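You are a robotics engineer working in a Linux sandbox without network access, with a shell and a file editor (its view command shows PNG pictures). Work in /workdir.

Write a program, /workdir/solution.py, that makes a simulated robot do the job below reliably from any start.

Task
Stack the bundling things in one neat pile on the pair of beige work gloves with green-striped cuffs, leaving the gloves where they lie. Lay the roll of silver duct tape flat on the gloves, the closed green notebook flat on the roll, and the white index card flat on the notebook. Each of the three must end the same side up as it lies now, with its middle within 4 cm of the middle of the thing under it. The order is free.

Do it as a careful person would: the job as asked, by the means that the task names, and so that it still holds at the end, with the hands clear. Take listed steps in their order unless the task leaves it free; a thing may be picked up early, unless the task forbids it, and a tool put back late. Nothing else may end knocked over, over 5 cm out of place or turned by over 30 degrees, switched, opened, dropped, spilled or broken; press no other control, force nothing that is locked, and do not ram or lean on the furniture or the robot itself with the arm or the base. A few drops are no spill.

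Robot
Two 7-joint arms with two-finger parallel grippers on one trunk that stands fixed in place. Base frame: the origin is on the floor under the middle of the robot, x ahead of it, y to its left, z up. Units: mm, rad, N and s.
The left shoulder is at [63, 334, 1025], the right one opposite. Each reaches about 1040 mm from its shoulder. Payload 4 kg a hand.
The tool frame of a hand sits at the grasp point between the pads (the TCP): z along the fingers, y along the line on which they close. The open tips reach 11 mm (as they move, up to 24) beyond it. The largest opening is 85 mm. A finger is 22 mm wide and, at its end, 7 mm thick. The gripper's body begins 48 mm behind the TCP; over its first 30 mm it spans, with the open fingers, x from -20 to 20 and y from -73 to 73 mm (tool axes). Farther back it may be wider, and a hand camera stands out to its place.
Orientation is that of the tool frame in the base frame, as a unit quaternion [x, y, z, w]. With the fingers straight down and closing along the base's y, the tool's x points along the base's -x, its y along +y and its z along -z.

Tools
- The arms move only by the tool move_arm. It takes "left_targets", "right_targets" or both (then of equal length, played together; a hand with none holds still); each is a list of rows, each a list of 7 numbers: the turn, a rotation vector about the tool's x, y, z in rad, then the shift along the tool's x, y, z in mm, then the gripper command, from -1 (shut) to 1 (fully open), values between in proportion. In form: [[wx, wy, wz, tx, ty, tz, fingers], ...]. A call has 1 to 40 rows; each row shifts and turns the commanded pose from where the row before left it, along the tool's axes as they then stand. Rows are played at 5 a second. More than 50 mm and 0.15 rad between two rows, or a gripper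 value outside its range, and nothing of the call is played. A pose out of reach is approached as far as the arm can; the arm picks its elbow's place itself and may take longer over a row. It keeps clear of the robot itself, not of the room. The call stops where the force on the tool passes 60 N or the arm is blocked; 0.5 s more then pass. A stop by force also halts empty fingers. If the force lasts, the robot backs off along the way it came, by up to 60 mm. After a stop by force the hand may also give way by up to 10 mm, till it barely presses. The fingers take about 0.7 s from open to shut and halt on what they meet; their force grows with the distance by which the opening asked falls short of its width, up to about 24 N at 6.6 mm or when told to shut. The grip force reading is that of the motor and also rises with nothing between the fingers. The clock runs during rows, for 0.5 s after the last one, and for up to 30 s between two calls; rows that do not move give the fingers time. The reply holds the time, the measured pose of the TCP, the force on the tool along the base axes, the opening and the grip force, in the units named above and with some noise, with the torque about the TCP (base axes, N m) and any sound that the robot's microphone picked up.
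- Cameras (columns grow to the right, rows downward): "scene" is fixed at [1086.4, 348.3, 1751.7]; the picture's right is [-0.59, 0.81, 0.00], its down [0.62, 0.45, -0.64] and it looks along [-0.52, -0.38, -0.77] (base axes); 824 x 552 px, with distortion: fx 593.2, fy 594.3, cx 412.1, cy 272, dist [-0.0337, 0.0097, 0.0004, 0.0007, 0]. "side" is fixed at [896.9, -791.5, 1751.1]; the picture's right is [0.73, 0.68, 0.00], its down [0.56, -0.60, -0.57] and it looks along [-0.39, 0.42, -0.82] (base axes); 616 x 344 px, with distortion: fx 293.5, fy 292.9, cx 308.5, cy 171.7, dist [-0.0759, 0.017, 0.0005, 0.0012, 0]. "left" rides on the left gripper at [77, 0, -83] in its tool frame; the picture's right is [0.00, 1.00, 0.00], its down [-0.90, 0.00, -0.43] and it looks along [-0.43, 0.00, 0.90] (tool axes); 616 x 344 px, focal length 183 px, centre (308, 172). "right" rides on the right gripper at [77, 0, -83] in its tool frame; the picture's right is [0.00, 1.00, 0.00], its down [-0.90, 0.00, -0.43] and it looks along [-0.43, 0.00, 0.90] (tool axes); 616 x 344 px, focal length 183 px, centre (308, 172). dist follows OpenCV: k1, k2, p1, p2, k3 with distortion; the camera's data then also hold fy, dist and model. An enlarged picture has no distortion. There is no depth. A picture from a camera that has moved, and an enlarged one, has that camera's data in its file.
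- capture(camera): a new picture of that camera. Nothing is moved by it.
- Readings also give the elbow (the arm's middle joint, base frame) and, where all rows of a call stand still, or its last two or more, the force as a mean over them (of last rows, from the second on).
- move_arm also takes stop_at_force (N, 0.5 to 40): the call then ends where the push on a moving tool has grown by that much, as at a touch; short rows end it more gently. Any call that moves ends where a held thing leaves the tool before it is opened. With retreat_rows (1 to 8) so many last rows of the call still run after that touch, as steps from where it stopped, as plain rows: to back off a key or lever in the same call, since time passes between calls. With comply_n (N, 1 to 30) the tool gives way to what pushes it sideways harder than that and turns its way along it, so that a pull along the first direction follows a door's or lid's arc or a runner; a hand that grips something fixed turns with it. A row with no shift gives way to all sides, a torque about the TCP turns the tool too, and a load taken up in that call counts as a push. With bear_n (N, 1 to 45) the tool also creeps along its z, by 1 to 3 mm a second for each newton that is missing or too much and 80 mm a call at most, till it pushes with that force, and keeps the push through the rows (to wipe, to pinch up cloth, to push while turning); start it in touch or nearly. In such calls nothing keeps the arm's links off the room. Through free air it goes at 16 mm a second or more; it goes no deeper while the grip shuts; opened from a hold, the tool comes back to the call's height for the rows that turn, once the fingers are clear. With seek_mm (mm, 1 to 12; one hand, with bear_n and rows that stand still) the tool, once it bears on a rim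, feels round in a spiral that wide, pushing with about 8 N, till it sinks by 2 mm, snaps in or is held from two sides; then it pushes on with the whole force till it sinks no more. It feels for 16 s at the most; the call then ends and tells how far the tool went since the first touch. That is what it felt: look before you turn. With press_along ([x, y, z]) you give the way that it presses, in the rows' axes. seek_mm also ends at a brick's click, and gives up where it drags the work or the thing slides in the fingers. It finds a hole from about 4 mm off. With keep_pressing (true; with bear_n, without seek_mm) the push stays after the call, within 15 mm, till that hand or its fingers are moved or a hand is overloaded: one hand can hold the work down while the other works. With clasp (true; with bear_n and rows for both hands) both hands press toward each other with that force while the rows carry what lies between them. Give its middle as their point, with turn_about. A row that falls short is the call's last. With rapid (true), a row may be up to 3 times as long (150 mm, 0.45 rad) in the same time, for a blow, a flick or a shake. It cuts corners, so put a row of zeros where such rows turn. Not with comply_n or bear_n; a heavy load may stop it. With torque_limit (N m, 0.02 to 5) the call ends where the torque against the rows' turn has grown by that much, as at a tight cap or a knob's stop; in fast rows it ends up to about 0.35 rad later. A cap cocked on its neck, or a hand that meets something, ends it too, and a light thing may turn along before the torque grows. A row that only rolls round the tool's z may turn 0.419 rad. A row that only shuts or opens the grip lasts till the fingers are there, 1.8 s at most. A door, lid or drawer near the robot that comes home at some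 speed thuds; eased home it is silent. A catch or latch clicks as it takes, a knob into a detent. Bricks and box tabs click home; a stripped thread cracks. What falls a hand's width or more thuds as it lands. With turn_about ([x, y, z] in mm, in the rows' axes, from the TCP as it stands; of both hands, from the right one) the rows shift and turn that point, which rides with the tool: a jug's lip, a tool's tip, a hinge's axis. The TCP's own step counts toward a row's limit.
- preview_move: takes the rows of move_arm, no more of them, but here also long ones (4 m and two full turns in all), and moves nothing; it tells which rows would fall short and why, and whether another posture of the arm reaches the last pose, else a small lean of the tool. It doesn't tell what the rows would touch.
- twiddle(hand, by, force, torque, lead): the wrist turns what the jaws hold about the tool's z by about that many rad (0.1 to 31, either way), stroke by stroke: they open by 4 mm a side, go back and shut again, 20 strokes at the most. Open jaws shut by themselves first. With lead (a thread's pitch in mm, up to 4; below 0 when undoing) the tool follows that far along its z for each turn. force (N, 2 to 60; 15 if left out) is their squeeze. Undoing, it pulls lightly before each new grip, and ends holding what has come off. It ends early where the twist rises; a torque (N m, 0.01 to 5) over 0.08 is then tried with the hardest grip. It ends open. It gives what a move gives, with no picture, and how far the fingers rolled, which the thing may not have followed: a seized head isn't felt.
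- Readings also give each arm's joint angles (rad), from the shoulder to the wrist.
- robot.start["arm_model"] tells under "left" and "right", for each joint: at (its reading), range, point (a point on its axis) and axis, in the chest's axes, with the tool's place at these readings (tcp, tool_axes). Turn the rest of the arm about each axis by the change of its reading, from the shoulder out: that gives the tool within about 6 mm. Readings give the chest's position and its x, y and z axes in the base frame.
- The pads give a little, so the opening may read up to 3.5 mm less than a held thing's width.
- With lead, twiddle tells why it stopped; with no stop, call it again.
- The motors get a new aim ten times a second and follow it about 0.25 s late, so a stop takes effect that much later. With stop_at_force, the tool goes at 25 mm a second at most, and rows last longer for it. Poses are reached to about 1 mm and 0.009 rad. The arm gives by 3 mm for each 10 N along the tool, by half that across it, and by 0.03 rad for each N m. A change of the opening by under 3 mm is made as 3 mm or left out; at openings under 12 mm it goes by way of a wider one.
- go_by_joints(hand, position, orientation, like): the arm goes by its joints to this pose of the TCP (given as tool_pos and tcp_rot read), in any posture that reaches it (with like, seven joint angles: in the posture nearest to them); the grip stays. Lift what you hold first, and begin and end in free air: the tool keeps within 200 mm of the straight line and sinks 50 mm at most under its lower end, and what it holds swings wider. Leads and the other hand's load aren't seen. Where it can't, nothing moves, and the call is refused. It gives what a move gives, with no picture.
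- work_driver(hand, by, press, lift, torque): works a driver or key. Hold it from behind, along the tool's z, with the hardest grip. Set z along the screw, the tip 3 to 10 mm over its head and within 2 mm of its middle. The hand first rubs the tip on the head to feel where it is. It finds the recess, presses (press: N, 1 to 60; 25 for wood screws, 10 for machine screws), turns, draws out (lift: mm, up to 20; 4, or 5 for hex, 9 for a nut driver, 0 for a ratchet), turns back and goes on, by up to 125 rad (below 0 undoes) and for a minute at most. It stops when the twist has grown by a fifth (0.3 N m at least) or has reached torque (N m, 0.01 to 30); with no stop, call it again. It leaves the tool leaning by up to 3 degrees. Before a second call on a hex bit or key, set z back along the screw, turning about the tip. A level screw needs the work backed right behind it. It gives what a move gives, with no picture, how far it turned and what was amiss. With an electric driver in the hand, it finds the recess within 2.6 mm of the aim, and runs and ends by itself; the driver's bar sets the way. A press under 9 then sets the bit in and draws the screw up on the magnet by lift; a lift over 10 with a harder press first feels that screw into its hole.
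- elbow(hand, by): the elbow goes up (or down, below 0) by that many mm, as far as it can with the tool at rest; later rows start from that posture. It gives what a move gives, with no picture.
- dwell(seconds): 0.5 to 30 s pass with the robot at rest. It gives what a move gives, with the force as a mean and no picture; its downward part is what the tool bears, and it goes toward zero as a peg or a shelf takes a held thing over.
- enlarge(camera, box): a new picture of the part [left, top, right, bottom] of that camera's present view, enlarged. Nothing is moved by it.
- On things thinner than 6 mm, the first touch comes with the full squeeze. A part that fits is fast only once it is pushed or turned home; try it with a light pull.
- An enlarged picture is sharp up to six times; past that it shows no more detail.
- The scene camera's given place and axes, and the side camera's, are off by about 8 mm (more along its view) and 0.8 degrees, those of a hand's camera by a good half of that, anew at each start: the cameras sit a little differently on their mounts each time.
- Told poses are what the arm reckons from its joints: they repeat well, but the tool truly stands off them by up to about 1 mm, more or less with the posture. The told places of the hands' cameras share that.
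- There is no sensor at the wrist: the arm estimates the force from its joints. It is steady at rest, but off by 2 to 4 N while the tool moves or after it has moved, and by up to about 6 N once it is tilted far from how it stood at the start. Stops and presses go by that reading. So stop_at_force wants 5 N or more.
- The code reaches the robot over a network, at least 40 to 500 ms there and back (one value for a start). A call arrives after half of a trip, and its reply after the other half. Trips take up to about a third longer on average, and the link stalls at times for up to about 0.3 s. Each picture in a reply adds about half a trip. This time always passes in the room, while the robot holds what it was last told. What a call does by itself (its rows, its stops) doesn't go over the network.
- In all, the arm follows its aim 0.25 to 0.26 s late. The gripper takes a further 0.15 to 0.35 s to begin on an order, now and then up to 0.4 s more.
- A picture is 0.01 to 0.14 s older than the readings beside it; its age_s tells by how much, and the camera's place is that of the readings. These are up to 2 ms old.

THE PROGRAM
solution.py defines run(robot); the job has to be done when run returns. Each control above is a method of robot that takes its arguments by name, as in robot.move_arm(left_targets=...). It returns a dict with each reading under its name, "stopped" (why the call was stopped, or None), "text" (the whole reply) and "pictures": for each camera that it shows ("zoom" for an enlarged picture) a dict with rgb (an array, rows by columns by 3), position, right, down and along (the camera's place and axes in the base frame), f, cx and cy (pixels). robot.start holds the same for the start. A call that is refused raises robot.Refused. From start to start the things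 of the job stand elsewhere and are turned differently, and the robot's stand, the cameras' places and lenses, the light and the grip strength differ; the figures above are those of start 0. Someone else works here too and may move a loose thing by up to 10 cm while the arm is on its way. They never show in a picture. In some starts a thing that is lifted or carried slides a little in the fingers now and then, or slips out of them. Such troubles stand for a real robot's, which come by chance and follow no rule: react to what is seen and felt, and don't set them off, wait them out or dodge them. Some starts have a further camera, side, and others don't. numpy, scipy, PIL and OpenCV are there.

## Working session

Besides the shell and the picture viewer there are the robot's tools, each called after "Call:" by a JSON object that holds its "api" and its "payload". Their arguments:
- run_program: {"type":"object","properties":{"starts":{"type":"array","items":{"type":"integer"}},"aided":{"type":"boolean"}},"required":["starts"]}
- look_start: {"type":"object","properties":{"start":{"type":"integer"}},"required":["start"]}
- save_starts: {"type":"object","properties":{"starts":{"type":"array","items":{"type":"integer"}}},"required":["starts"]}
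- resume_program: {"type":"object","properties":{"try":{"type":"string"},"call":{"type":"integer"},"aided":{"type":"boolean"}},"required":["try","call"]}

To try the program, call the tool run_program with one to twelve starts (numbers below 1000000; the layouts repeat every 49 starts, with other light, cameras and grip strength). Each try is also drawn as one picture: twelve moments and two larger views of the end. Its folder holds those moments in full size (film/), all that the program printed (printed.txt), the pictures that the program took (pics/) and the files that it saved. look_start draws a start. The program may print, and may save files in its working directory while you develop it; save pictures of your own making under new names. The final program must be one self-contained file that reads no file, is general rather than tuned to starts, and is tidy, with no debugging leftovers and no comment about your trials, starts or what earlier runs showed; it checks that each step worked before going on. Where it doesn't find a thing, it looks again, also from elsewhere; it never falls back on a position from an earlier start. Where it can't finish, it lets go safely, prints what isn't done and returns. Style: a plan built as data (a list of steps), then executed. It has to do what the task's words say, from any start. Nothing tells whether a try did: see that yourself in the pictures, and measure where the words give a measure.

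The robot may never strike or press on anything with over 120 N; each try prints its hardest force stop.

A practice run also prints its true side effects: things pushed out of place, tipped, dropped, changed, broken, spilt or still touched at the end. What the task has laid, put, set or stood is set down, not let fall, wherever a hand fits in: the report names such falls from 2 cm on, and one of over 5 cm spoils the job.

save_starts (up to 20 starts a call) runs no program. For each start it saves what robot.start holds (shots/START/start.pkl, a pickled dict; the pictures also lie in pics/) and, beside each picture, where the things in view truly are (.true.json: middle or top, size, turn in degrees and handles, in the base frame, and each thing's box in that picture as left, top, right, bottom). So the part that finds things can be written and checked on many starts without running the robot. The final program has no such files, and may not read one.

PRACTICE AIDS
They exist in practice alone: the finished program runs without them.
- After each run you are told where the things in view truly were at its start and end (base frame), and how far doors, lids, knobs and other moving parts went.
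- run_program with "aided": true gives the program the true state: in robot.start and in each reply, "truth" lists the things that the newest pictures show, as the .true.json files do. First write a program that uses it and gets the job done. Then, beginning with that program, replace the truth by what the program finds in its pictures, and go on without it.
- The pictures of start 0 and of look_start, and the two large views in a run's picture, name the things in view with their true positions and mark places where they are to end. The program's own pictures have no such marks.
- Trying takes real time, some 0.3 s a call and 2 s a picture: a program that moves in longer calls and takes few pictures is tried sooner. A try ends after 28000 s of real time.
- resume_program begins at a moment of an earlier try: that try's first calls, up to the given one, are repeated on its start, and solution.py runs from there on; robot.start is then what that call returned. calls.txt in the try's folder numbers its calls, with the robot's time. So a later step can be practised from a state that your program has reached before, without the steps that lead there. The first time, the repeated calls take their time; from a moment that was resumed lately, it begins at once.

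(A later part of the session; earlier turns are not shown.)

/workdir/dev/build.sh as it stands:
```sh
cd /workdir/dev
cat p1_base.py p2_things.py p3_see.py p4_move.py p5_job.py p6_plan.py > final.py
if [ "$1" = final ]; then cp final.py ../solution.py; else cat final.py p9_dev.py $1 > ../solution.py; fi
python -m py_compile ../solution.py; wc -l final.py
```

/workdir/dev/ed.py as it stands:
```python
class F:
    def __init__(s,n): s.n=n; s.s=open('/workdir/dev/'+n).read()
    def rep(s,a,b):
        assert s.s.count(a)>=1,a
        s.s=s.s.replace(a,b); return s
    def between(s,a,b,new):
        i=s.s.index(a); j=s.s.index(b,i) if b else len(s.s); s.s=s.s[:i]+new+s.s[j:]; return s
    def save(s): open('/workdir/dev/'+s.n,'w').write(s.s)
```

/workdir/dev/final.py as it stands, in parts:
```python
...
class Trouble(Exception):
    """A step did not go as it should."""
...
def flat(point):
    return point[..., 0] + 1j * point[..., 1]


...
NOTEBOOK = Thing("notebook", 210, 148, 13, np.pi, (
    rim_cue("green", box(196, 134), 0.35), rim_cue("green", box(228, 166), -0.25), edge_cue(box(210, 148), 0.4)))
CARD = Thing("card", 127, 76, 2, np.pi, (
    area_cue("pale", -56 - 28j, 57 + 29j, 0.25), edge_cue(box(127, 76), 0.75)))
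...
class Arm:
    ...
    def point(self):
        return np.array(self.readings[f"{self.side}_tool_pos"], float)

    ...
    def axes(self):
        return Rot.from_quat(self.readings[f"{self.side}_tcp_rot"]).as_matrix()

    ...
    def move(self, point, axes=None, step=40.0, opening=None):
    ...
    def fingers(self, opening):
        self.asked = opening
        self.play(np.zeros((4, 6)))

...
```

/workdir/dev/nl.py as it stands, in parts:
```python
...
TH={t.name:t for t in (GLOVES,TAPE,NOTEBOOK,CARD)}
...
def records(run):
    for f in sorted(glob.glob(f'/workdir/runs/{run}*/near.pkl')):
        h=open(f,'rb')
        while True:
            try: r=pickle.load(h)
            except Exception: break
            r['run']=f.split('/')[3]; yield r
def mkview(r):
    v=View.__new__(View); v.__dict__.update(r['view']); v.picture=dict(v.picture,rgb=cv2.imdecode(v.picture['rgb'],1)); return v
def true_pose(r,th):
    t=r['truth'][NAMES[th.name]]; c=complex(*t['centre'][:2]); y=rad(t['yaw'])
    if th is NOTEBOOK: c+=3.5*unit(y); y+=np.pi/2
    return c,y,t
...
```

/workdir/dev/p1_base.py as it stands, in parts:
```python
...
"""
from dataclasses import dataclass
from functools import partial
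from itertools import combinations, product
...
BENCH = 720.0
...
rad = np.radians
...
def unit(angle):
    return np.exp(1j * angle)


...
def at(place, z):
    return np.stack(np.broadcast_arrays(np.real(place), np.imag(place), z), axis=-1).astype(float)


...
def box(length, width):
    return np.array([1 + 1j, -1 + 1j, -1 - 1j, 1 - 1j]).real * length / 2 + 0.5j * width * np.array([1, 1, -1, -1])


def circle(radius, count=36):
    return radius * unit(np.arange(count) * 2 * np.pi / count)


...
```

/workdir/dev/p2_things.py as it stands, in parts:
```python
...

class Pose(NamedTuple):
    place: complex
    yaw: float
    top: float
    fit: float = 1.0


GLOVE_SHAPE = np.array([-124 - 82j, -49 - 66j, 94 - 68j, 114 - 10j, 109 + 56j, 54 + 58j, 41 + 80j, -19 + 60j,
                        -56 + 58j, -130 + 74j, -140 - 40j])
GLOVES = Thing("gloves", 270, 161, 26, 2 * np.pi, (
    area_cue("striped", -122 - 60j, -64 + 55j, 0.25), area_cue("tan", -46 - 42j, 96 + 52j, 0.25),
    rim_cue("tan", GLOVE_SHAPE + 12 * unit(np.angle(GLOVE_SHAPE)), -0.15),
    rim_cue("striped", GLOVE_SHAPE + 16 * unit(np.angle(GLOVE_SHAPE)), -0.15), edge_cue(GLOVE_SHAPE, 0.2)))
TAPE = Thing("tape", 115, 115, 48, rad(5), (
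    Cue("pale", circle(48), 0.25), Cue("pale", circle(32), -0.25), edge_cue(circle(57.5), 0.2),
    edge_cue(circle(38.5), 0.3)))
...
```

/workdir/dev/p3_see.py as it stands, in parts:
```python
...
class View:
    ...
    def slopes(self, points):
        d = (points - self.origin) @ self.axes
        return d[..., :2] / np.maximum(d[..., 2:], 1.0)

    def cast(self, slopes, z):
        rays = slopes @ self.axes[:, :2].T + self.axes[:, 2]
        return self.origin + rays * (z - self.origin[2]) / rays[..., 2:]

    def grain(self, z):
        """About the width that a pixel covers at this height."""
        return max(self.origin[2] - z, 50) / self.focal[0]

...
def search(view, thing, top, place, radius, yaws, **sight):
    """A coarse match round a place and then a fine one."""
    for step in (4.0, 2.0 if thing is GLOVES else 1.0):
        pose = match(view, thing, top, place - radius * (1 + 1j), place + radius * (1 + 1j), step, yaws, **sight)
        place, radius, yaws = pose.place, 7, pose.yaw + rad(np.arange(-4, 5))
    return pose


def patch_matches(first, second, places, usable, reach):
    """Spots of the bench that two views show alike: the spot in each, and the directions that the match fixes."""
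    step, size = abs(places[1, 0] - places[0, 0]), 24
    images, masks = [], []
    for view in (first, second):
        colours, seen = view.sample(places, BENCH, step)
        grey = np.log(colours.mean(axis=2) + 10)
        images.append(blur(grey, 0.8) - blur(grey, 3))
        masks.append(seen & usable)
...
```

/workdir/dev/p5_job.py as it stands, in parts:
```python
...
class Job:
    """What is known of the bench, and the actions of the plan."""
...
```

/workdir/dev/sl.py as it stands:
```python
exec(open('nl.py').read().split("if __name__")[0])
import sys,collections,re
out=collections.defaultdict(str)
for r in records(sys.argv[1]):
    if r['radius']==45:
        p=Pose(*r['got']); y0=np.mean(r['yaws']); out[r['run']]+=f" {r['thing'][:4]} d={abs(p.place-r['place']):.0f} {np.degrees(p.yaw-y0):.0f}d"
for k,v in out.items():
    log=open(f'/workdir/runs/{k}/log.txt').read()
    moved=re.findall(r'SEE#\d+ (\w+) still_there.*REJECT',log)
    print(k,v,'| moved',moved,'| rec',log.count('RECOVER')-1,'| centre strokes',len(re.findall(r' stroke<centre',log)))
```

Call:
{"api": "run_program", "payload": {"starts": [4,8,53,57,102,106], "aided": true}}

```text
start 4: the program ran to its end; ended at 408 s after 193 calls; force stops 0; side effects: none; picture: runs/014_start4/film.png
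truly, at the start (base frame, mm): duct tape middle [674.0, -366.0, 744.0], turned -8.0 degrees; work gloves middle [624.0, 4.0, 733.0], turned -51.0 degrees; notebook middle [582.0, -597.0, 726.0], turned 85.0 degrees; bundle card middle [865.0, 287.0, 721.0], turned -116.0 degrees
truly, at the end (base frame, mm): duct tape middle [633.0, 3.0, 770.0], turned 21.0 degrees; work gloves middle [624.0, 4.0, 733.0], turned -51.0 degrees; notebook middle [636.0, 2.0, 801.0], turned 140.0 degrees; bundle card middle [627.0, 13.0, 808.0], turned 139.0 degrees
truly, parts that move: red carton top front flap turns from 90 (shut) to 0 (open) degrees: -52.1 at the start, -52.1 to -52.1 on the way, -52.1 at the end; green-marked carton top front flap turns from 90 (shut) to 0 (open) degrees: -1 at the start, -1 to -1 on the way, -1 at the end; foil-lined carton top front flap turns from 90 (shut) to 0 (open) degrees: -35 at the start, -35 to -35 on the way, -35 at the end; red carton top right flap turns from 90 (shut) to 0 (open) degrees: 50.2 at the start, 50.2 to 50.2 on the way, 50.2 at the end; green-marked carton tape length turns from 0 (shut) to 165 (open) degrees: -90.2 at the start, -90.2 to -90.2 on the way, -90.2 at the end; red carton tape length turns from 0 (shut) to 165 (open) degrees: -0.1 at the start, -0.1 to -0.1 on the way, -0.1 at the end; red carton top left flap turns from 90 (shut) to 0 (open) degrees: 27 at the start, 27 to 27 on the way, 27 at the end; small carton top front flap turns from 90 (shut) to 0 (open) degrees: 48 at the start, 48 to 48 on the way, 48 at the end
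Done: the tape, the notebook and the card lie on the gloves.

start 8: the program ran to its end; ended at 352 s after 188 calls; force stops 0; side effects: none; picture: runs/014_start8/film.png
truly, at the start (base frame, mm): duct tape middle [778.0, -307.0, 744.0], turned 146.0 degrees; work gloves middle [763.0, 67.0, 733.0], turned 132.0 degrees; notebook middle [566.0, -255.0, 726.0], turned -91.0 degrees; bundle card middle [875.0, 314.0, 721.0], turned 112.0 degrees
truly, at the end (base frame, mm): duct tape middle [756.0, 73.0, 770.0], turned 177.0 degrees; work gloves middle [763.0, 67.0, 733.0], turned 132.0 degrees; notebook middle [755.0, 76.0, 801.0], turned -40.0 degrees; bundle card middle [749.0, 82.0, 808.0], turned 140.0 degrees
truly, parts that move: red carton top front flap turns from 90 (shut) to 0 (open) degrees: -52.1 at the start, -52.1 to -52.1 on the way, -52.1 at the end; green-marked carton top front flap turns from 90 (shut) to 0 (open) degrees: -1 at the start, -1 to -1 on the way, -1 at the end; foil-lined carton top front flap turns from 90 (shut) to 0 (open) degrees: -35 at the start, -35 to -35 on the way, -35 at the end; green-marked carton tape length turns from 0 (shut) to 165 (open) degrees: -90.2 at the start, -90.2 to -90.2 on the way, -90.2 at the end; red carton bottom front flap turns from 90 (shut) to 0 (open) degrees: 89.9 at the start, 89.9 to 89.9 on the way, 89.9 at the end; red carton top right flap turns from 90 (shut) to 0 (open) degrees: 50.2 at the start, 50.2 to 50.2 on the way, 50.2 at the end; red carton top left flap turns from 90 (shut) to 0 (open) degrees: 27 at the start, 27 to 27 on the way, 27 at the end; small carton top front flap turns from 90 (shut) to 0 (open) degrees: 48 at the start, 48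 to 48 on the way, 48 at the end
Done: the tape, the notebook and the card lie on the gloves.

start 53: the program ran to its end; ended at 392 s after 180 calls; force stops 0; side effects: none; picture: runs/014_start53/film.png
truly, at the start (base frame, mm): duct tape middle [674.0, -366.0, 744.0], turned -8.0 degrees; work gloves middle [624.0, 4.0, 733.0], turned -51.0 degrees; notebook middle [582.0, -597.0, 726.0], turned 85.0 degrees; bundle card middle [865.0, 287.0, 721.0], turned -116.0 degrees
truly, at the end (base frame, mm): duct tape middle [631.0, 3.0, 770.0], turned 27.0 degrees; work gloves middle [624.0, 4.0, 733.0], turned -51.0 degrees; notebook middle [633.0, 2.0, 801.0], turned 140.0 degrees; bundle card middle [624.0, 10.0, 808.0], turned 139.0 degrees
truly, parts that move: red carton top front flap turns from 90 (shut) to 0 (open) degrees: -52.1 at the start, -52.1 to -52.1 on the way, -52.1 at the end; green-marked carton top front flap turns from 90 (shut) to 0 (open) degrees: -1 at the start, -1 to -1 on the way, -1 at the end; foil-lined carton top front flap turns from 90 (shut) to 0 (open) degrees: -35 at the start, -35 to -35 on the way, -35 at the end; red carton top right flap turns from 90 (shut) to 0 (open) degrees: 50.2 at the start, 50.2 to 50.2 on the way, 50.2 at the end; green-marked carton tape length turns from 0 (shut) to 165 (open) degrees: -90.2 at the start, -90.2 to -90.2 on the way, -90.2 at the end; red carton tape length turns from 0 (shut) to 165 (open) degrees: -0.1 at the start, -0.1 to -0.1 on the way, -0.1 at the end; red carton bottom front flap turns from 90 (shut) to 0 (open) degrees: 89.9 at the start, 89.9 to 89.9 on the way, 89.9 at the end; red carton top left flap turns from 90 (shut) to 0 (open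) degrees: 27 at the start, 27 to 27 on the way, 27 at the end
Done: the tape, the notebook and the card lie on the gloves.

start 57: the program ran to its end; ended at 402 s after 213 calls; force stops 0; side effects: none; picture: runs/014_start57/film.png
truly, at the start (base frame, mm): duct tape middle [778.0, -307.0, 744.0], turned 146.0 degrees; work gloves middle [763.0, 67.0, 733.0], turned 132.0 degrees; notebook middle [566.0, -255.0, 726.0], turned -91.0 degrees; bundle card middle [875.0, 314.0, 721.0], turned 113.0 degrees
truly, at the end (base frame, mm): duct tape middle [760.0, 74.0, 770.0], turned 178.0 degrees; work gloves middle [763.0, 67.0, 733.0], turned 132.0 degrees; notebook middle [758.0, 76.0, 801.0], turned -40.0 degrees; bundle card middle [757.0, 80.0, 808.0], turned 141.0 degrees
truly, parts that move: red carton top front flap turns from 90 (shut) to 0 (open) degrees: -52.1 at the start, -52.1 to -52.1 on the way, -52.1 at the end; green-marked carton top front flap turns from 90 (shut) to 0 (open) degrees: -1 at the start, -1 to -1 on the way, -1 at the end; foil-lined carton top front flap turns from 90 (shut) to 0 (open) degrees: -35 at the start, -35 to -35 on the way, -35 at the end; green-marked carton tape length turns from 0 (shut) to 165 (open) degrees: -90.2 at the start, -90.2 to 0 on the way, -90.2 at the end; red carton bottom front flap turns from 90 (shut) to 0 (open) degrees: 89.9 at the start, 89.9 to 89.9 on the way, 89.9 at the end; red carton top right flap turns from 90 (shut) to 0 (open) degrees: 50.2 at the start, 50.2 to 50.2 on the way, 50.2 at the end; red carton top left flap turns from 90 (shut) to 0 (open) degrees: 27 at the start, 27 to 27 on the way, 27 at the end; small carton top front flap turns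 from 90 (shut) to 0 (open) degrees: 48 at the start, 48 to 48 on the way, 48 at the end
Done: the tape, the notebook and the card lie on the gloves.

start 102: the program ran to its end; ended at 371 s after 188 calls; force stops 0; side effects: none; picture: runs/014_start102/film.png
truly, at the start (base frame, mm): duct tape middle [674.0, -366.0, 744.0], turned -8.0 degrees; work gloves middle [624.0, 4.0, 733.0], turned -51.0 degrees; notebook middle [582.0, -597.0, 726.0], turned 85.0 degrees; bundle card middle [865.0, 287.0, 721.0], turned -116.0 degrees
truly, at the end (base frame, mm): duct tape middle [632.0, 3.0, 770.0], turned 26.0 degrees; work gloves middle [624.0, 4.0, 733.0], turned -51.0 degrees; notebook middle [635.0, 1.0, 801.0], turned 139.0 degrees; bundle card middle [625.0, 12.0, 808.0], turned 139.0 degrees
truly, parts that move: red carton top front flap turns from 90 (shut) to 0 (open) degrees: -52.1 at the start, -52.1 to -52.1 on the way, -52.1 at the end; green-marked carton top front flap turns from 90 (shut) to 0 (open) degrees: -1 at the start, -1 to -1 on the way, -1 at the end; foil-lined carton top front flap turns from 90 (shut) to 0 (open) degrees: -35 at the start, -35 to -35 on the way, -35 at the end; red carton top right flap turns from 90 (shut) to 0 (open) degrees: 50.2 at the start, 50.2 to 50.2 on the way, 50.2 at the end; green-marked carton tape length turns from 0 (shut) to 165 (open) degrees: -90.2 at the start, -90.2 to -90.2 on the way, -90.2 at the end; red carton tape length turns from 0 (shut) to 165 (open) degrees: -0.1 at the start, -0.1 to -0.1 on the way, -0.1 at the end; red carton top left flap turns from 90 (shut) to 0 (open) degrees: 27 at the start, 27 to 27 on the way, 27 at the end; small carton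 top front flap turns from 90 (shut) to 0 (open) degrees: 48 at the start, 48 to 48 on the way, 48 at the end
Done: the tape, the notebook and the card lie on the gloves.

start 106: the program ran to its end; ended at 421 s after 195 calls; force stops 0; side effects: none; picture: runs/014_start106/film.png
truly, at the start (base frame, mm): duct tape middle [778.0, -307.0, 744.0], turned 146.0 degrees; work gloves middle [763.0, 67.0, 733.0], turned 132.0 degrees; notebook middle [566.0, -255.0, 726.0], turned -91.0 degrees; bundle card middle [875.0, 314.0, 721.0], turned 113.0 degrees
truly, at the end (base frame, mm): duct tape middle [760.0, 77.0, 770.0], turned -180.0 degrees; work gloves middle [763.0, 67.0, 733.0], turned 132.0 degrees; notebook middle [758.0, 80.0, 801.0], turned -40.0 degrees; bundle card middle [754.0, 87.0, 808.0], turned 141.0 degrees
truly, parts that move: red carton top front flap turns from 90 (shut) to 0 (open) degrees: -52.1 at the start, -52.1 to -52.1 on the way, -52.1 at the end; green-marked carton top front flap turns from 90 (shut) to 0 (open) degrees: -1 at the start, -1 to -1 on the way, -1 at the end; foil-lined carton top front flap turns from 90 (shut) to 0 (open) degrees: -35 at the start, -35 to -35 on the way, -35 at the end; green-marked carton tape length turns from 0 (shut) to 165 (open) degrees: -90.2 at the start, -90.2 to -90.2 on the way, -90.2 at the end; red carton bottom front flap turns from 90 (shut) to 0 (open) degrees: 89.9 at the start, 89.9 to 89.9 on the way, 89.9 at the end; red carton top right flap turns from 90 (shut) to 0 (open) degrees: 50.2 at the start, 50.2 to 50.2 on the way, 50.2 at the end; red carton top left flap turns from 90 (shut) to 0 (open) degrees: 27 at the start, 27 to 27 on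 the way, 27 at the end; small carton top front flap turns from 90 (shut) to 0 (open) degrees: 48 at the start, 48 to 48 on the way, 48 at the end
Done: the tape, the notebook and the card lie on the gloves.
```

```bash
cd /workdir/dev && python - <<'E'
exec(open('nl.py').read().split("if __name__")[0])
rs=list(records('014_start57'))
t=rs[-1]['truth']
for k,v in t.items():
    if 'green-marked' in k: print(k,{a:b for a,b in v.items() if a not in('box','name')})
print([k for k in t])
E
grep -E "^#" ../runs/014_start57/log.txt | sed 's/ elb=.*q=\[[^]]*\]//' | awk -F'p=\\[' '{split($2,a," "); if (a[1]+0>800) print}' | cut -c1-130; python sl.py 014
```

```text
green-marked carton top front flap {'centre': [983.0, 311.0, 956.0], 'handles': [[982.0, 311.0, 983.0]], 'moves': 'turns', 'axis': [0.06, 1.0, 0.0], 'pivot': [983.0, 311.0, 918.0], 'now': -1.0, 'shut_open': [90.0, 0.0]}
green-marked carton {'centre': [983.0, 311.0, 822.0], 'size': [153.0, 3.0, 192.0], 'yaw': -93.0, 'tilt': 0, 'foot_top_z': [725.0, 918.0]}
green-marked carton tape length {'centre': [981.0, 311.0, 729.0], 'moves': 'turns', 'axis': [-0.06, -1.0, 0.0], 'pivot': [981.0, 311.0, 720.0], 'now': -90.2, 'shut_open': [0.0, 165.0]}
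green-marked carton top right flap {'centre': [1103.0, 226.0, 960.0], 'handles': [[1103.0, 226.0, 986.0]], 'moves': 'turns', 'axis': [-1.0, 0.06, 0.0], 'pivot': [1103.0, 225.0, 921.0], 'now': 1.0, 'shut_open': [90.0, 0.0]}
green-marked carton top left flap {'centre': [1113.0, 379.0, 960.0], 'handles': [[1113.0, 377.0, 986.0]], 'moves': 'turns', 'axis': [1.0, -0.06, 0.0], 'pivot': [1113.0, 381.0, 921.0], 'now': 3.0, 'shut_open': [90.0, 0.0]}
green-marked carton bottom front flap {'centre': [1022.0, 308.0, 725.0], 'handles': [[1048.0, 307.0, 725.0]], 'moves': 'turns', 'axis': [-0.06, -1.0, 0.0], 'pivot': [983.0, 311.0, 725.0], 'now': 89.8, 'shut_open': [90.0, 0.0]}
['duct tape', 'work gloves', 'notebook', 'bundle card', 'red carton top front flap', 'green-marked carton top front flap', 'green-marked carton', 'red carton', 'foil-lined carton top front flap', 'green-marked carton tape length', 'red carton bottom front flap', 'red carton top right flap', 'red carton top left flap', 'small carton top front flap', 'small carton', 'ball of twine', 'small carton tape length', 'small carton top left flap', 'marker pen', 'plain carton top front flap', 'foil-lined carton', 'plain carton', 'green-marked carton top right flap', 'green-marked carton top left flap', 'red carton tape length', 'green-marked carton bottom front flap', 'foil-lined carton tape length', 'red carton side panel', 'foil-lined carton bottom front flap', 'small carton top right flap', 'small carton bottom front flap', 'small carton far side panel', 'small carton bottom left flap', 'small carton side panel', 'small carton bottom right flap', 'plain carton tape length', 'plain carton side panel', 'plain carton bottom front flap', 'foil-lined carton side panel', 'foil-lined carton top right flap', 'plain carton top right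 flap']
#30 67s l move<descend<stroke<slide_to_edge p=[875.2 315.7 770. ] z=[ 39.9  -0.8 -91.7] F=[-0.2  0.1 -1.1] o=36.5 
#31 69s l feel<stroke<slide_to_edge p=[876.3 315.  748.8] z=[ 40.3  -0.8 -91.5] F=[ 2.2 -0.8  0.3] o=36.5 STOP stopped in row 8 (l
014_start102  note d=3 2d card d=1 0d | moved [] | rec 0 | centre strokes 1
014_start106  note d=7 1d card d=3 -1d | moved [] | rec 0 | centre strokes 1
014_start4  note d=2 -1d card d=1 -0d | moved [] | rec 0 | centre strokes 1
014_start53  note d=4 0d card d=2 0d | moved [] | rec 0 | centre strokes 1
014_start57  note d=7 1d card d=3 -1d | moved [] | rec 0 | centre strokes 1
014_start8  note d=5 0d card d=5 -0d | moved [] | rec 0 | centre strokes 1
```

```bash
cd /workdir/dev && cat > p10_drop.py <<'E'
import os
_rng = np.random.default_rng(int.from_bytes(os.urandom(4), "little"))
_drops = {NOTEBOOK: (int(_rng.choice([2, 3, 3, 3])), float(_rng.uniform(0.4, 1.0))), CARD: (int(_rng.choice([2, 3, 3, 3])), float(_rng.uniform(0.4, 1.0)))}
_old_carry = Job.carry
def _carry(self, point, axes=None, step=15.0):
    arm, thing, least = self.load
    if thing in _drops:
        when, share = _drops[thing]
        far = abs(flat(point) - flat(arm.point))
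        if (when == 2 and 40 < far < 70) or (when == 3 and far > 70):
            del _drops[thing]
            goal = arm.axes if axes is None else axes
            mid = arm.axes @ Rot.from_rotvec(share * Rot.from_matrix(arm.axes.T @ goal).as_rotvec()).as_matrix()
            _old_carry(self, arm.point + share * (point - arm.point), mid, step)
            print("TEST DROP", thing.name, when, round(share, 2), "at", np.round(self.poses[thing].place), round(self.poses[thing].top))
            arm.fingers(thing.height + 22)
            arm.move(arm.point - 45 * arm.axes[:, 2], step=45)
            arm.fingers(0)
            raise Trouble("test drop")
    _old_carry(self, point, axes, step)
Job.carry = _carry
E
sh build.sh p10_drop.py
```

```text
990 final.py
```

Call:
{"api": "run_program", "payload": {"starts": [23,24,25,28,29,30], "aided": true}}

```text
start 23: the program ran to its end; ended at 798 s after 423 calls; force stops 0; side effects: none; picture: runs/015_start23/film.png
truly, at the start (base frame, mm): duct tape middle [793.0, -450.0, 744.0], turned 174.0 degrees; work gloves middle [772.0, 12.0, 733.0], turned -48.0 degrees; notebook middle [567.0, -569.0, 726.0], turned -137.0 degrees; bundle card middle [632.0, 254.0, 721.0], turned 146.0 degrees; ball of twine middle [890.0, -580.0, 755.0], turned -90.0 degrees; marker pen middle [810.0, -740.0, 729.0], turned -102.0 degrees
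truly, at the end (base frame, mm): duct tape middle [781.0, 9.0, 770.0], turned -151.0 degrees; work gloves middle [772.0, 12.0, 733.0], turned -48.0 degrees; notebook middle [780.0, 10.0, 801.0], turned -40.0 degrees; bundle card middle [666.0, 141.0, 737.0], turned 145.0 degrees
truly, parts that move: red carton top front flap turns from 90 (shut) to 0 (open) degrees: -52.1 at the start, -52.1 to -52.1 on the way, -52.1 at the end; green-marked carton top front flap turns from 90 (shut) to 0 (open) degrees: -1 at the start, -1 to -1 on the way, -1 at the end; foil-lined carton top front flap turns from 90 (shut) to 0 (open) degrees: -35 at the start, -35 to -35 on the way, -35 at the end; red carton top right flap turns from 90 (shut) to 0 (open) degrees: 50.2 at the start, 50.2 to 50.2 on the way, 50.2 at the end; green-marked carton tape length turns from 0 (shut) to 165 (open) degrees: -90.2 at the start, -90.2 to -90.2 on the way, -90.2 at the end; red carton tape length turns from 0 (shut) to 165 (open) degrees: -0.1 at the start, -0.1 to -0.1 on the way, -0.1 at the end; red carton top left flap turns from 90 (shut) to 0 (open) degrees: 27 at the start, 27 to 27 on the way, 27 at the end; small carton top front flap turns from 90 (shut) to 0 (open) degrees: 48 at the start, 48 to 48 on the way, 48 at the end
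TEST DROP notebook 3 0.91 at (764-37j) 825
Trouble in 'lay the notebook on the tape': test drop
TEST DROP card 3 0.61 at (677+127j) 830
Trouble in 'lay the card on the notebook': test drop
Trouble in 'slide the card over the edge': the card cannot be found
Trouble in 'slide the card over the edge': the card cannot be found
Trouble in 'find the card': the card cannot be found
Trouble in 'find the card': the card cannot be found
Trouble in 'find the card': the card cannot be found
Trouble in 'slide the card over the edge': the left hand did not get there: out of reach
Trouble in 'find the card': the card cannot be found
Not done: find the card; slide the card over the edge; look at the notebook; pick up the card; lay the card on the notebook; centre the card; bring the hands clear

start 24: the program ran to its end; ended at 573 s after 299 calls; force stops 2, the hardest at 60 N; side effects: none; picture: runs/015_start24/film.png
truly, at the start (base frame, mm): duct tape middle [708.0, -423.0, 744.0], turned 57.0 degrees; work gloves middle [776.0, 25.0, 733.0], turned 94.0 degrees; notebook middle [519.0, -325.0, 726.0], turned 129.0 degrees; bundle card middle [563.0, 518.0, 721.0], turned -100.0 degrees
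truly, at the end (base frame, mm): duct tape middle [778.0, 37.0, 770.0], turned 91.0 degrees; work gloves middle [788.0, 35.0, 733.0], turned 91.0 degrees; notebook middle [773.0, 37.0, 801.0], turned 133.0 degrees; bundle card middle [766.0, 47.0, 808.0], turned -47.0 degrees
truly, parts that move: red carton top front flap turns from 90 (shut) to 0 (open) degrees: -52.1 at the start, -52.1 to -52.1 on the way, -52.1 at the end; green-marked carton top front flap turns from 90 (shut) to 0 (open) degrees: -1 at the start, -1 to -1 on the way, -1 at the end; foil-lined carton top front flap turns from 90 (shut) to 0 (open) degrees: -35 at the start, -35 to -35 on the way, -35 at the end; red carton top right flap turns from 90 (shut) to 0 (open) degrees: 50.2 at the start, 50.2 to 50.2 on the way, 50.2 at the end; green-marked carton tape length turns from 0 (shut) to 165 (open) degrees: -90.2 at the start, -90.2 to -90.2 on the way, -90.2 at the end; red carton bottom front flap turns from 90 (shut) to 0 (open) degrees: 89.9 at the start, 89.9 to 89.9 on the way, 89.9 at the end; green-marked carton top left flap turns from 90 (shut) to 0 (open) degrees: 3 at the start, 3 to 3 on the way, 3 at the end; red carton side panel turns from 0 (shut) to 88 (open) degrees: -0 at the start, -0 to -0 on the way, -0 at the end
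TEST DROP notebook 3 0.48 at (639-160j) 827
Trouble in 'lay the notebook on the tape': test drop
TEST DROP card 3 0.91 at (709+102j) 830
Trouble in 'lay the card on the notebook': test drop
Done: the tape, the notebook and the card lie on the gloves.

start 25: the program ran to its end; ended at 523 s after 278 calls; force stops 0; side effects: none; picture: runs/015_start25/film.png
truly, at the start (base frame, mm): duct tape middle [739.0, -482.0, 744.0], turned 119.0 degrees; work gloves middle [747.0, 85.0, 733.0], turned -173.0 degrees; notebook middle [603.0, -310.0, 726.0], turned -173.0 degrees; bundle card middle [701.0, 422.0, 721.0], turned -175.0 degrees
truly, at the end (base frame, mm): duct tape middle [749.0, 87.0, 770.0], turned 163.0 degrees; work gloves middle [747.0, 85.0, 733.0], turned -173.0 degrees; notebook middle [751.0, 85.0, 801.0], turned 139.0 degrees; bundle card middle [744.0, 94.0, 808.0], turned 139.0 degrees
truly, parts that move: red carton top front flap turns from 90 (shut) to 0 (open) degrees: -52.1 at the start, -52.1 to -52.1 on the way, -52.1 at the end; green-marked carton top front flap turns from 90 (shut) to 0 (open) degrees: -1 at the start, -1 to -1 on the way, -1 at the end; red carton tape length turns from 0 (shut) to 165 (open) degrees: -0.1 at the start, -0.1 to -0.1 on the way, -0.1 at the end; small carton top front flap turns from 90 (shut) to 0 (open) degrees: 48 at the start, 48 to 48 on the way, 48 at the end; foil-lined carton top front flap turns from 90 (shut) to 0 (open) degrees: -35 at the start, -35 to -35 on the way, -35 at the end; plain carton top front flap turns from 90 (shut) to 0 (open) degrees: 2 at the start, 2 to 2 on the way, 2 at the end; green-marked carton bottom front flap turns from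 90 (shut) to 0 (open) degrees: 89.8 at the start, 89.8 to 89.8 on the way, 89.8 at the end; red carton side panel turns from 0 (shut) to 88 (open) degrees: -0 at the start, -0 to -0 on the way, -0 at the end
TEST DROP notebook 2 0.9 at (625-353j) 815
Trouble in 'pick up the notebook': test drop
TEST DROP card 3 0.72 at (685+205j) 830
Trouble in 'lay the card on the notebook': test drop
Done: the tape, the notebook and the card lie on the gloves.

start 28: the program ran to its end; ended at 534 s after 275 calls; force stops 0; side effects: none; picture: runs/015_start28/film.png
truly, at the start (base frame, mm): duct tape middle [846.0, -402.0, 744.0], turned -92.0 degrees; work gloves middle [866.0, 20.0, 733.0], turned -122.0 degrees; notebook middle [616.0, -590.0, 726.0], turned 142.0 degrees; bundle card middle [643.0, 287.0, 721.0], turned 104.0 degrees
truly, at the end (base frame, mm): duct tape middle [855.0, 22.0, 770.0], turned -61.0 degrees; work gloves middle [866.0, 20.0, 733.0], turned -122.0 degrees; notebook middle [857.0, 20.0, 801.0], turned 140.0 degrees; bundle card middle [848.0, 28.0, 808.0], turned 138.0 degrees
truly, parts that move: red carton top front flap turns from 90 (shut) to 0 (open) degrees: -52.1 at the start, -52.1 to -52.1 on the way, -52.1 at the end; green-marked carton top front flap turns from 90 (shut) to 0 (open) degrees: -1 at the start, -1 to -1 on the way, -1 at the end; red carton tape length turns from 0 (shut) to 165 (open) degrees: -0.1 at the start, -0.1 to -0.1 on the way, -0.1 at the end; small carton top front flap turns from 90 (shut) to 0 (open) degrees: 48 at the start, 48 to 48 on the way, 48 at the end; plain carton top front flap turns from 90 (shut) to 0 (open) degrees: 2 at the start, 2 to 2 on the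 way, 2 at the end; foil-lined carton top front flap turns from 90 (shut) to 0 (open) degrees: -35 at the start, -35 to -35 on the way, -35 at the end; small carton tape length turns from 0 (shut) to 165 (open) degrees: -90.1 at the start, -90.1 to -90.1 on the way, -90.1 at the end; small carton top left flap turns from 90 (shut) to 0 (open) degrees: -12 at the start, -12 to -12 on the way, -12 at the end
TEST DROP notebook 2 0.65 at (609-564j) 797
Trouble in 'pick up the notebook': test drop
TEST DROP card 2 0.93 at (603+277j) 812
Trouble in 'pick up the card': test drop
Done: the tape, the notebook and the card lie on the gloves.

start 29: the program ran to its end; ended at 528 s after 280 calls; force stops 0; side effects: none; picture: runs/015_start29/film.png
truly, at the start (base frame, mm): duct tape middle [727.0, -212.0, 744.0], turned 68.0 degrees; work gloves middle [702.0, 80.0, 733.0], turned 163.0 degrees; notebook middle [672.0, -605.0, 726.0], turned 84.0 degrees; bundle card middle [631.0, 318.0, 721.0], turned 12.0 degrees
truly, at the end (base frame, mm): duct tape middle [703.0, 87.0, 770.0], turned 94.0 degrees; work gloves middle [702.0, 80.0, 733.0], turned 163.0 degrees; notebook middle [705.0, 86.0, 801.0], turned 140.0 degrees; bundle card middle [696.0, 96.0, 808.0], turned -40.0 degrees
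truly, parts that move: red carton top front flap turns from 90 (shut) to 0 (open) degrees: -52.1 at the start, -52.1 to -52.1 on the way, -52.1 at the end; green-marked carton top front flap turns from 90 (shut) to 0 (open) degrees: -1 at the start, -1 to -1 on the way, -1 at the end; red carton tape length turns from 0 (shut) to 165 (open) degrees: -0.1 at the start, -0.1 to -0.1 on the way, -0.1 at the end; small carton top front flap turns from 90 (shut) to 0 (open) degrees: 48 at the start, 48 to 48 on the way, 48 at the end; small carton tape length turns from 0 (shut) to 165 (open) degrees: -90.1 at the start, -90.1 to -90.1 on the way, -90.1 at the end; foil-lined carton top front flap turns from 90 (shut) to 0 (open) degrees: -35 at the start, -35 to -35 on the way, -35 at the end; green-marked carton tape length turns from 0 (shut) to 165 (open) degrees: -90.2 at the start, -90.2 to -90.2 on the way, -90.2 at the end; plain carton top front flap turns from 90 (shut) to 0 (open) degrees: 2 at the start, 2 to 2 on the way, 2 at the end
TEST DROP notebook 3 0.66 at (679-143j) 827
Trouble in 'lay the notebook on the tape': test drop
TEST DROP card 3 0.97 at (668+120j) 829
Trouble in 'lay the card on the notebook': test drop
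Done: the tape, the notebook and the card lie on the gloves.

start 30: the program ran to its end; ended at 567 s after 296 calls; force stops 0; side effects: none; picture: runs/015_start30/film.png
truly, at the start (base frame, mm): duct tape middle [857.0, -297.0, 744.0], turned -13.0 degrees; work gloves middle [786.0, 73.0, 733.0], turned 130.0 degrees; notebook middle [656.0, -420.0, 726.0], turned 7.0 degrees; bundle card middle [847.0, 297.0, 721.0], turned -148.0 degrees; small carton top front flap middle [993.0, -281.0, 875.0], turned to 48.0 degrees (shut 90.0, open 0.0); small carton middle [968.0, -286.0, 789.0], turned -78.0 degrees
truly, at the end (base frame, mm): duct tape middle [777.0, 78.0, 770.0], turned 16.0 degrees; work gloves middle [786.0, 73.0, 733.0], turned 130.0 degrees; notebook middle [776.0, 80.0, 801.0], turned -40.0 degrees; bundle card middle [770.0, 86.0, 808.0], turned 141.0 degrees
truly, parts that move: small carton top front flap turns from 90 (shut) to 0 (open) degrees: 48 at the start, 48 to 48 on the way, 48 at the end; red carton top front flap turns from 90 (shut) to 0 (open) degrees: -52.1 at the start, -52.1 to -52.1 on the way, -52.1 at the end; green-marked carton top front flap turns from 90 (shut) to 0 (open) degrees: -1 at the start, -1 to -1 on the way, -1 at the end; foil-lined carton top front flap turns from 90 (shut) to 0 (open) degrees: -35 at the start, -35 to -35 on the way, -35 at the end; green-marked carton tape length turns from 0 (shut) to 165 (open) degrees: -90.2 at the start, -90.2 to -90.2 on the way, -90.2 at the end; red carton bottom front flap turns from 90 (shut) to 0 (open) degrees: 89.9 at the start, 89.9 to 89.9 on the way, 89.9 at the end; red carton top right flap turns from 90 (shut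) to 0 (open) degrees: 50.2 at the start, 50.2 to 50.2 on the way, 50.2 at the end; red carton top left flap turns from 90 (shut) to 0 (open) degrees: 27 at the start, 27 to 27 on the way, 27 at the end
TEST DROP notebook 3 0.94 at (765+51j) 826
Trouble in 'lay the notebook on the tape': test drop
TEST DROP card 2 0.59 at (542+299j) 785
Trouble in 'pick up the card': test drop
Done: the tape, the notebook and the card lie on the gloves.
```

```bash
cd /workdir && S='s/ elb=.*q=\[[^]]*\]//'; echo 24; grep -B7 -A4 -E "STOP.*(60|passed|blocked)" runs/015_start24/log.txt | sed "$S" | cut -c1-175 | head -40; echo 23; awk '/RECOVER test drop/{n++} n>=2' runs/015_start23/log.txt | grep -E "^SEE|RECOVER|stroke<" | sed "$S" | cut -c1-140 | head -40; echo notebook23;  awk '/RECOVER test drop/{n++} n==1' runs/015_start23/log.txt | grep -E "^SEE| stroke<" | sed "$S" | cut -c1-140 | head -8
```

```text
24
#187 384s l swing<park<recover<_recover p=[ 385.8  500.1 1045.4] z=[ 34.3   0.2 -93.9] F=[1.6 1.  1.6] o=48.3 
#188 387s r move<park<recover<_recover p=[ 385.3 -500.  1044.9] z=[ 33.9   0.6 -94.1] F=[-2.3  2.  -1.3] o=85.0 
#189 391s l move<look_at<find p=[ 638.9  128.  1118.3] z=[ 12.2  -4.4 -99.2] F=[2.3 1.  0.5] o=85.0 
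SEE#190 card find (677,146) -38d top=722 fit=0.74 e=(0,1,2) z=718-755 t=14 
#191 393s l move<look_at<find<slide_to_edge p=[ 604.3  168.4 1009.7] z=[ 12.7  -4.1 -99.1] F=[2.1 0.5 1.7] o=85.0 
SEE#192 card find<slide_to_edge (676,145) -40d top=748 fit=0.64 e=(-1,0,0) z=718-755 t=14 
#193 395s l move<descend<stroke<slide_to_edge p=[676.4 145.1 795.6] z=[  -0.     0.4 -100. ] F=[1.2 1.5 2.2] o=36.0 
#194 398s l feel<stroke<slide_to_edge p=[678.3 143.8 762.3] z=[   0.8   -1.  -100. ] F=[1.  2.5 3.6] o=36.0 STOP stopped in row 11 (left hand): the force on the tool passed it
SEE#195 card still_there<stroke<sli (674,142) -26d top=748 fit=0.57 e=(-3,1,0) z=718-752 t=14 REJECT
#196 400s l move<stroke<slide_to_edge p=[677.1 142.4 806.1] z=[   0.8   -0.8 -100. ] F=[1.5 0.4 1.2] o=36.0 
#197 401s l move<rise<look_at<find<stroke<slide_to_edge p=[677.5 142.6 879.9] z=[   0.8   -0.8 -100. ] F=[1.9 1.1 1.3] o=36.0 
#198 402s l move<look_at<find<stroke<slide_to_edge p=[ 603.   167.7 1036.1] z=[ 13.2  -3.6 -99.1] F=[2.  0.6 1.6] o=85.0 
SEE#199 card find<stroke<slide_to_e (679,139) -23d top=748 fit=0.63 e=(4,-1,-1) z=718-754 t=15 
#200 405s l move<descend<stroke<slide_to_edge p=[678.8 138.3 795.9] z=[  -0.8    0.2 -100. ] F=[2.6 1.7 1. ] o=36.4 
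#201 408s l feel<stroke<slide_to_edge p=[682.6 136.4 764.2] z=[   0.8   -1.2 -100. ] F=[1.4 1.5 2.1] o=36.8 STOP stopped in row 11 (left hand): the force on the tool passed it
SEE#202 card still_there<stroke<sli (667,148) -32d top=748 fit=0.31 e=(0,6,-7) z=718-752 t=14 REJECT
#203 410s l move<stroke<slide_to_edge p=[682.2 136.5 806.6] z=[   0.6   -0.8 -100. ] F=[1.1 0.2 1.5] o=36.4 
#204 411s l move<rise<look_at<find<stroke<slide_to_edge p=[682.1 136.1 880. ] z=[   0.6   -0.8 -100. ] F=[1.5 1.2 1.1] o=36.4 
#205 413s l move<look_at<find<stroke<slide_to_edge p=[ 606.6  162.4 1036. ] z=[ 12.9  -4.  -99.1] F=[ 1.7 -0.2  1.3] o=85.0 
23
RECOVER test drop
SEE#202 card find (668,139) -35d top=722 fit=0.71 e=(2,-2,-0) z=718-757 t=15 
SEE#204 card find<slide_to_edge (666,140) -34d top=748 fit=0.58 e=(-0,-1,1) z=718-757 t=15 REJECT
SEE#206 card find<slide_to_edge (774,-420) 0d top=748 fit=0.51 e=(108,-561,35) z=718-757 t=15 REJECT
SEE#208 card find<slide_to_edge (798,408) 0d top=809 fit=0.52 e=(132,267,35) z=718-757 t=15 REJECT
SEE#212 card find<slide_to_edge (790,444) 0d top=809 fit=0.49 e=(124,303,35) z=718-757 t=15 REJECT
SEE#216 card find<slide_to_edge (666,141) -34d top=748 fit=0.59 e=(-0,0,1) z=718-757 t=15 REJECT
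SEE#220 card find<slide_to_edge (747,-315) -90d top=748 fit=0.51 e=(81,-456,-55) z=718-757 t=15 REJECT
SEE#225 card find<slide_to_edge (771,-428) 0d top=722 fit=0.51 e=(105,-569,35) z=718-757 t=15 REJECT
RECOVER the card cannot be found
SEE#228 card find (667,141) -36d top=748 fit=0.58 e=(1,0,-1) z=718-757 t=15 REJECT
SEE#231 card find (792,-353) 0d top=748 fit=0.43 e=(126,-494,35) z=718-757 t=15 REJECT
SEE#234 card find (797,408) 0d top=809 fit=0.52 e=(131,267,35) z=718-757 t=15 REJECT
SEE#238 card find (792,391) 0d top=722 fit=0.48 e=(126,250,35) z=718-757 t=15 REJECT
SEE#242 card find (667,141) -34d top=748 fit=0.58 e=(1,0,1) z=718-757 t=15 REJECT
SEE#246 card find (671,139) -36d top=748 fit=0.62 e=(5,-2,-1) z=718-757 t=15 
SEE#248 card find<slide_to_edge (667,141) -35d top=748 fit=0.61 e=(1,0,-0) z=718-757 t=15 REJECT
SEE#250 card find<slide_to_edge (774,-420) 0d top=748 fit=0.53 e=(108,-561,35) z=718-757 t=15 REJECT
SEE#252 card find<slide_to_edge (798,408) 0d top=809 fit=0.48 e=(132,267,35) z=718-757 t=15 REJECT
SEE#256 card find<slide_to_edge (794,417) 0d top=809 fit=0.48 e=(128,276,35) z=718-757 t=15 REJECT
SEE#260 card find<slide_to_edge (671,138) -36d top=748 fit=0.58 e=(5,-3,-1) z=718-757 t=15 REJECT
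SEE#264 card find<slide_to_edge (671,139) -36d top=748 fit=0.61 e=(5,-2,-1) z=718-757 t=15 REJECT
SEE#269 card find<slide_to_edge (724,-275) -90d top=809 fit=0.50 e=(58,-416,-55) z=718-757 t=15 REJECT
RECOVER the card cannot be found
SEE#272 card find (666,141) -35d top=748 fit=0.60 e=(-0,0,-0) z=718-757 t=15 REJECT
SEE#275 card find (897,-431) 0d top=722 fit=0.44 e=(231,-572,35) z=718-757 t=15 REJECT
SEE#278 card find (797,408) 0d top=809 fit=0.51 e=(131,267,35) z=718-757 t=15 REJECT
SEE#282 card find (623,694) -90d top=722 fit=0.53 e=(-43,553,-55) z=718-757 t=15 REJECT
SEE#287 card find (785,-431) 0d top=722 fit=0.45 e=(119,-572,35) z=718-757 t=15 REJECT
SEE#291 card find (785,-431) 0d top=722 fit=0.47 e=(119,-572,35) z=718-757 t=15 REJECT
SEE#295 card find (769,-429) 0d top=722 fit=0.51 e=(103,-570,35) z=718-757 t=15 REJECT
RECOVER the card cannot be found
SEE#298 card find (666,141) -35d top=748 fit=0.61 e=(-0,0,-0) z=718-757 t=15 REJECT
SEE#301 card find (797,-440) 0d top=809 fit=0.42 e=(131,-581,35) z=718-757 t=15 REJECT
SEE#304 card find (797,408) 0d top=809 fit=0.47 e=(131,267,35) z=718-757 t=15 REJECT
SEE#308 card find (794,416) 0d top=809 fit=0.52 e=(128,275,35) z=718-757 t=15 REJECT
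SEE#312 card find (666,141) -34d top=748 fit=0.59 e=(-0,0,1) z=718-757 t=15 REJECT
SEE#316 card find (667,141) -36d top=748 fit=0.61 e=(1,0,-1) z=718-757 t=15 REJECT
SEE#321 card find (798,398) 0d top=809 fit=0.49 e=(132,257,35) z=718-757 t=15 REJECT
RECOVER the card cannot be found
notebook23
SEE#140 notebook find (618,-174) -90d top=807 fit=0.07 e=(80,345,49) z=720-733 t=0 REJECT
SEE#142 notebook find (537,-518) 40d top=733 fit=0.88 e=(-1,1,-1) z=720-733 t=0 
SEE#144 notebook find<slide_to_edge (537,-518) 40d top=733 fit=0.91 e=(-1,1,-1) z=720-733 t=0 
SEE#147 notebook still_there<stroke<sli (537,-519) 40d top=733 fit=0.89 e=(-1,1,-1) z=720-733 t=0 
#148 289s r stroke<slide_to_edge p=[ 532.3 -517.2  744. ] z=[   0.4    0.  -100. ] F=[ 3.  -2.2  4.1] o=85.3 
SEE#150 notebook still_there<stroke<sli (533,-518) 40d top=733 fit=0.94 e=(-1,-1,-1) z=720-733 t=0 
SEE#154 tape find<watch_pile (782,9) -2d top=794 fit=0.99 e=(1,-0,-1) z=746-794 t=0 
SEE#165 notebook still_there<lay (785,15) 52d top=829 fit=0.75 e=(-0,1,-0) z=814-829 t=0 
```

```bash
cd /workdir/dev && python - <<'E'
from ed import F
F('p1_base.py').rep('from dataclasses import dataclass\n','from copy import copy\nfrom dataclasses import dataclass\n').save()
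F('p2_things.py').rep('''class Pose(NamedTuple):
    place: complex
    yaw: float
    top: float
    fit: float = 1.0
''','''class Pose(NamedTuple):
    """Where the middle of a thing's top is, how well a picture bore that out, and the way down if it leans."""
    place: complex
    yaw: float
    top: float
    fit: float = 1.0
    downhill: complex = 0j
''').save()
f=F('p3_see.py')
f.rep('''    def grain(self, z):''','''    def turned(self, pivot, turn):
        """The same picture, as if the camera and all that it shows were turned about a point."""
        view, spin = copy(self), Rot.from_rotvec(turn).as_matrix()
        view.origin, view.axes = pivot + spin @ (self.origin - pivot), spin @ self.axes
        return view

    def grain(self, z):''')
f.rep('''def patch_matches(''','''def search_leaning(view, thing, level):
    """The best pose, near the best level one, of a thing that leans with its low edge on the bench."""
    found = []
    for tilt, downhill in product(rad([11, 22, 33]), circle(1.0, 8)):
        top = BENCH + thing.height + np.sin(tilt) * np.abs((box(thing.length, thing.width) * unit(level.yaw) / downhill).real).max()
        middle = view.cast(view.slopes(at(level.place, level.top)), top)
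        yaws = [0.0] if thing is TAPE else level.yaw + rad(np.arange(-12, 13, 6))
        pose = search(view.turned(middle, at(-1j * tilt * downhill, 0)), thing, top, flat(middle), 24, yaws)
        found.append(pose._replace(downhill=downhill))
    return max(found, key=lambda pose: pose.fit)


def patch_matches(''').save()
E
sh build.sh p10_drop.py; cat > l1.py <<'E'
exec(open('nl.py').read().split("if __name__")[0])
import sys,time
k=0
for r in records(sys.argv[1]):
    th=TH[r['thing']]; p=Pose(*r['got'])
    if th is GLOVES or r['radius']<100: continue
    c,y,t=true_pose(r,th)
    wrong=abs(p.place-c)>40
    if not (t['tilt']>4 or wrong): continue
    k+=1
    if k%int(sys.argv[2]): continue
    t0=time.time(); q=search_leaning(mkview(r),th,p)
    print(r['run'][4:],r['n'],th.name,'WRONG' if wrong else f"tilt={t['tilt']} z={t['centre'][2]:.0f}",f'level {p.fit:.2f} lean {q.fit:.2f} top={q.top:.0f} e={abs(q.place-c):.0f} down={np.degrees(np.angle(q.downhill)):.0f} away={np.degrees(np.angle(c-r["poses"]["gloves"][0])):.0f} {time.time()-t0:.1f}s')
E
OMP_NUM_THREADS=1 python l1.py 015 2
```

```text
1011 final.py
start23 202 card tilt=15 z=737 level 0.71 lean 0.92 top=735 e=1 down=135 away=130 0.5s
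start23 206 card WRONG level 0.51 lean 0.46 top=736 e=572 down=45 away=130 0.5s
start23 212 card WRONG level 0.49 lean 0.45 top=729 e=288 down=90 away=130 0.5s
start23 220 card WRONG level 0.51 lean 0.47 top=749 e=472 down=-135 away=130 0.6s
start23 228 card tilt=15 z=737 level 0.58 lean 0.89 top=735 e=1 down=135 away=130 0.6s
start23 234 card WRONG level 0.52 lean 0.44 top=736 e=282 down=135 away=130 0.5s
start23 242 card tilt=15 z=737 level 0.58 lean 0.89 top=735 e=1 down=135 away=130 0.5s
start23 248 card tilt=15 z=737 level 0.61 lean 0.91 top=735 e=1 down=135 away=130 0.5s
start23 252 card WRONG level 0.48 lean 0.45 top=736 e=282 down=135 away=130 0.5s
start23 260 card tilt=15 z=737 level 0.58 lean 0.90 top=735 e=2 down=135 away=130 0.5s
start23 269 card WRONG level 0.50 lean 0.41 top=736 e=474 down=-135 away=130 0.6s
start23 275 card WRONG level 0.44 lean 0.43 top=729 e=618 down=-90 away=130 0.7s
start23 282 card WRONG level 0.53 lean 0.40 top=729 e=554 down=0 away=130 0.6s
start23 291 card WRONG level 0.47 lean 0.48 top=729 e=587 down=-90 away=130 0.5s
start23 298 card tilt=15 z=737 level 0.61 lean 0.92 top=735 e=1 down=135 away=130 0.6s
start23 304 card WRONG level 0.47 lean 0.43 top=736 e=283 down=90 away=130 0.6s
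start23 312 card tilt=15 z=737 level 0.59 lean 0.91 top=735 e=1 down=135 away=130 0.5s
start23 321 card WRONG level 0.49 lean 0.44 top=736 e=276 down=-90 away=130 0.5s
start23 327 card WRONG level 0.45 lean 0.45 top=757 e=587 down=0 away=130 0.5s
start23 334 card tilt=15 z=737 level 0.59 lean 0.92 top=735 e=1 down=135 away=130 0.5s
start23 342 card WRONG level 0.47 lean 0.48 top=736 e=588 down=-45 away=130 0.5s
start23 349 card tilt=15 z=737 level 0.61 lean 0.91 top=735 e=2 down=135 away=130 0.5s
start23 355 card WRONG level 0.50 lean 0.44 top=736 e=282 down=135 away=130 0.5s
start23 361 card tilt=15 z=737 level 0.61 lean 0.89 top=735 e=1 down=135 away=130 0.5s
start23 365 card WRONG level 0.52 lean 0.43 top=736 e=282 down=90 away=130 0.5s
start23 373 card tilt=15 z=737 level 0.58 lean 0.90 top=735 e=2 down=135 away=130 0.5s
start23 384 card WRONG level 0.42 lean 0.41 top=736 e=508 down=-45 away=130 0.5s
start23 391 card WRONG level 0.49 lean 0.47 top=743 e=298 down=90 away=130 0.5s
start23 399 card WRONG level 0.45 lean 0.43 top=757 e=477 down=90 away=130 0.5s
start24 130 notebook WRONG level 0.46 lean 0.48 top=793 e=42 down=-45 away=-126 1.3s
start24 192 card tilt=14 z=737 level 0.64 lean 0.94 top=736 e=1 down=180 away=128 0.6s
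start24 206 card tilt=13 z=736 level 0.68 lean 0.96 top=736 e=1 down=180 away=128 0.5s
start24 220 card tilt=13 z=735 level 0.67 lean 0.98 top=736 e=1 down=180 away=117 0.5s
start29 223 card WRONG level 0.39 lean 0.60 top=743 e=439 down=180 away=118 0.7s
```

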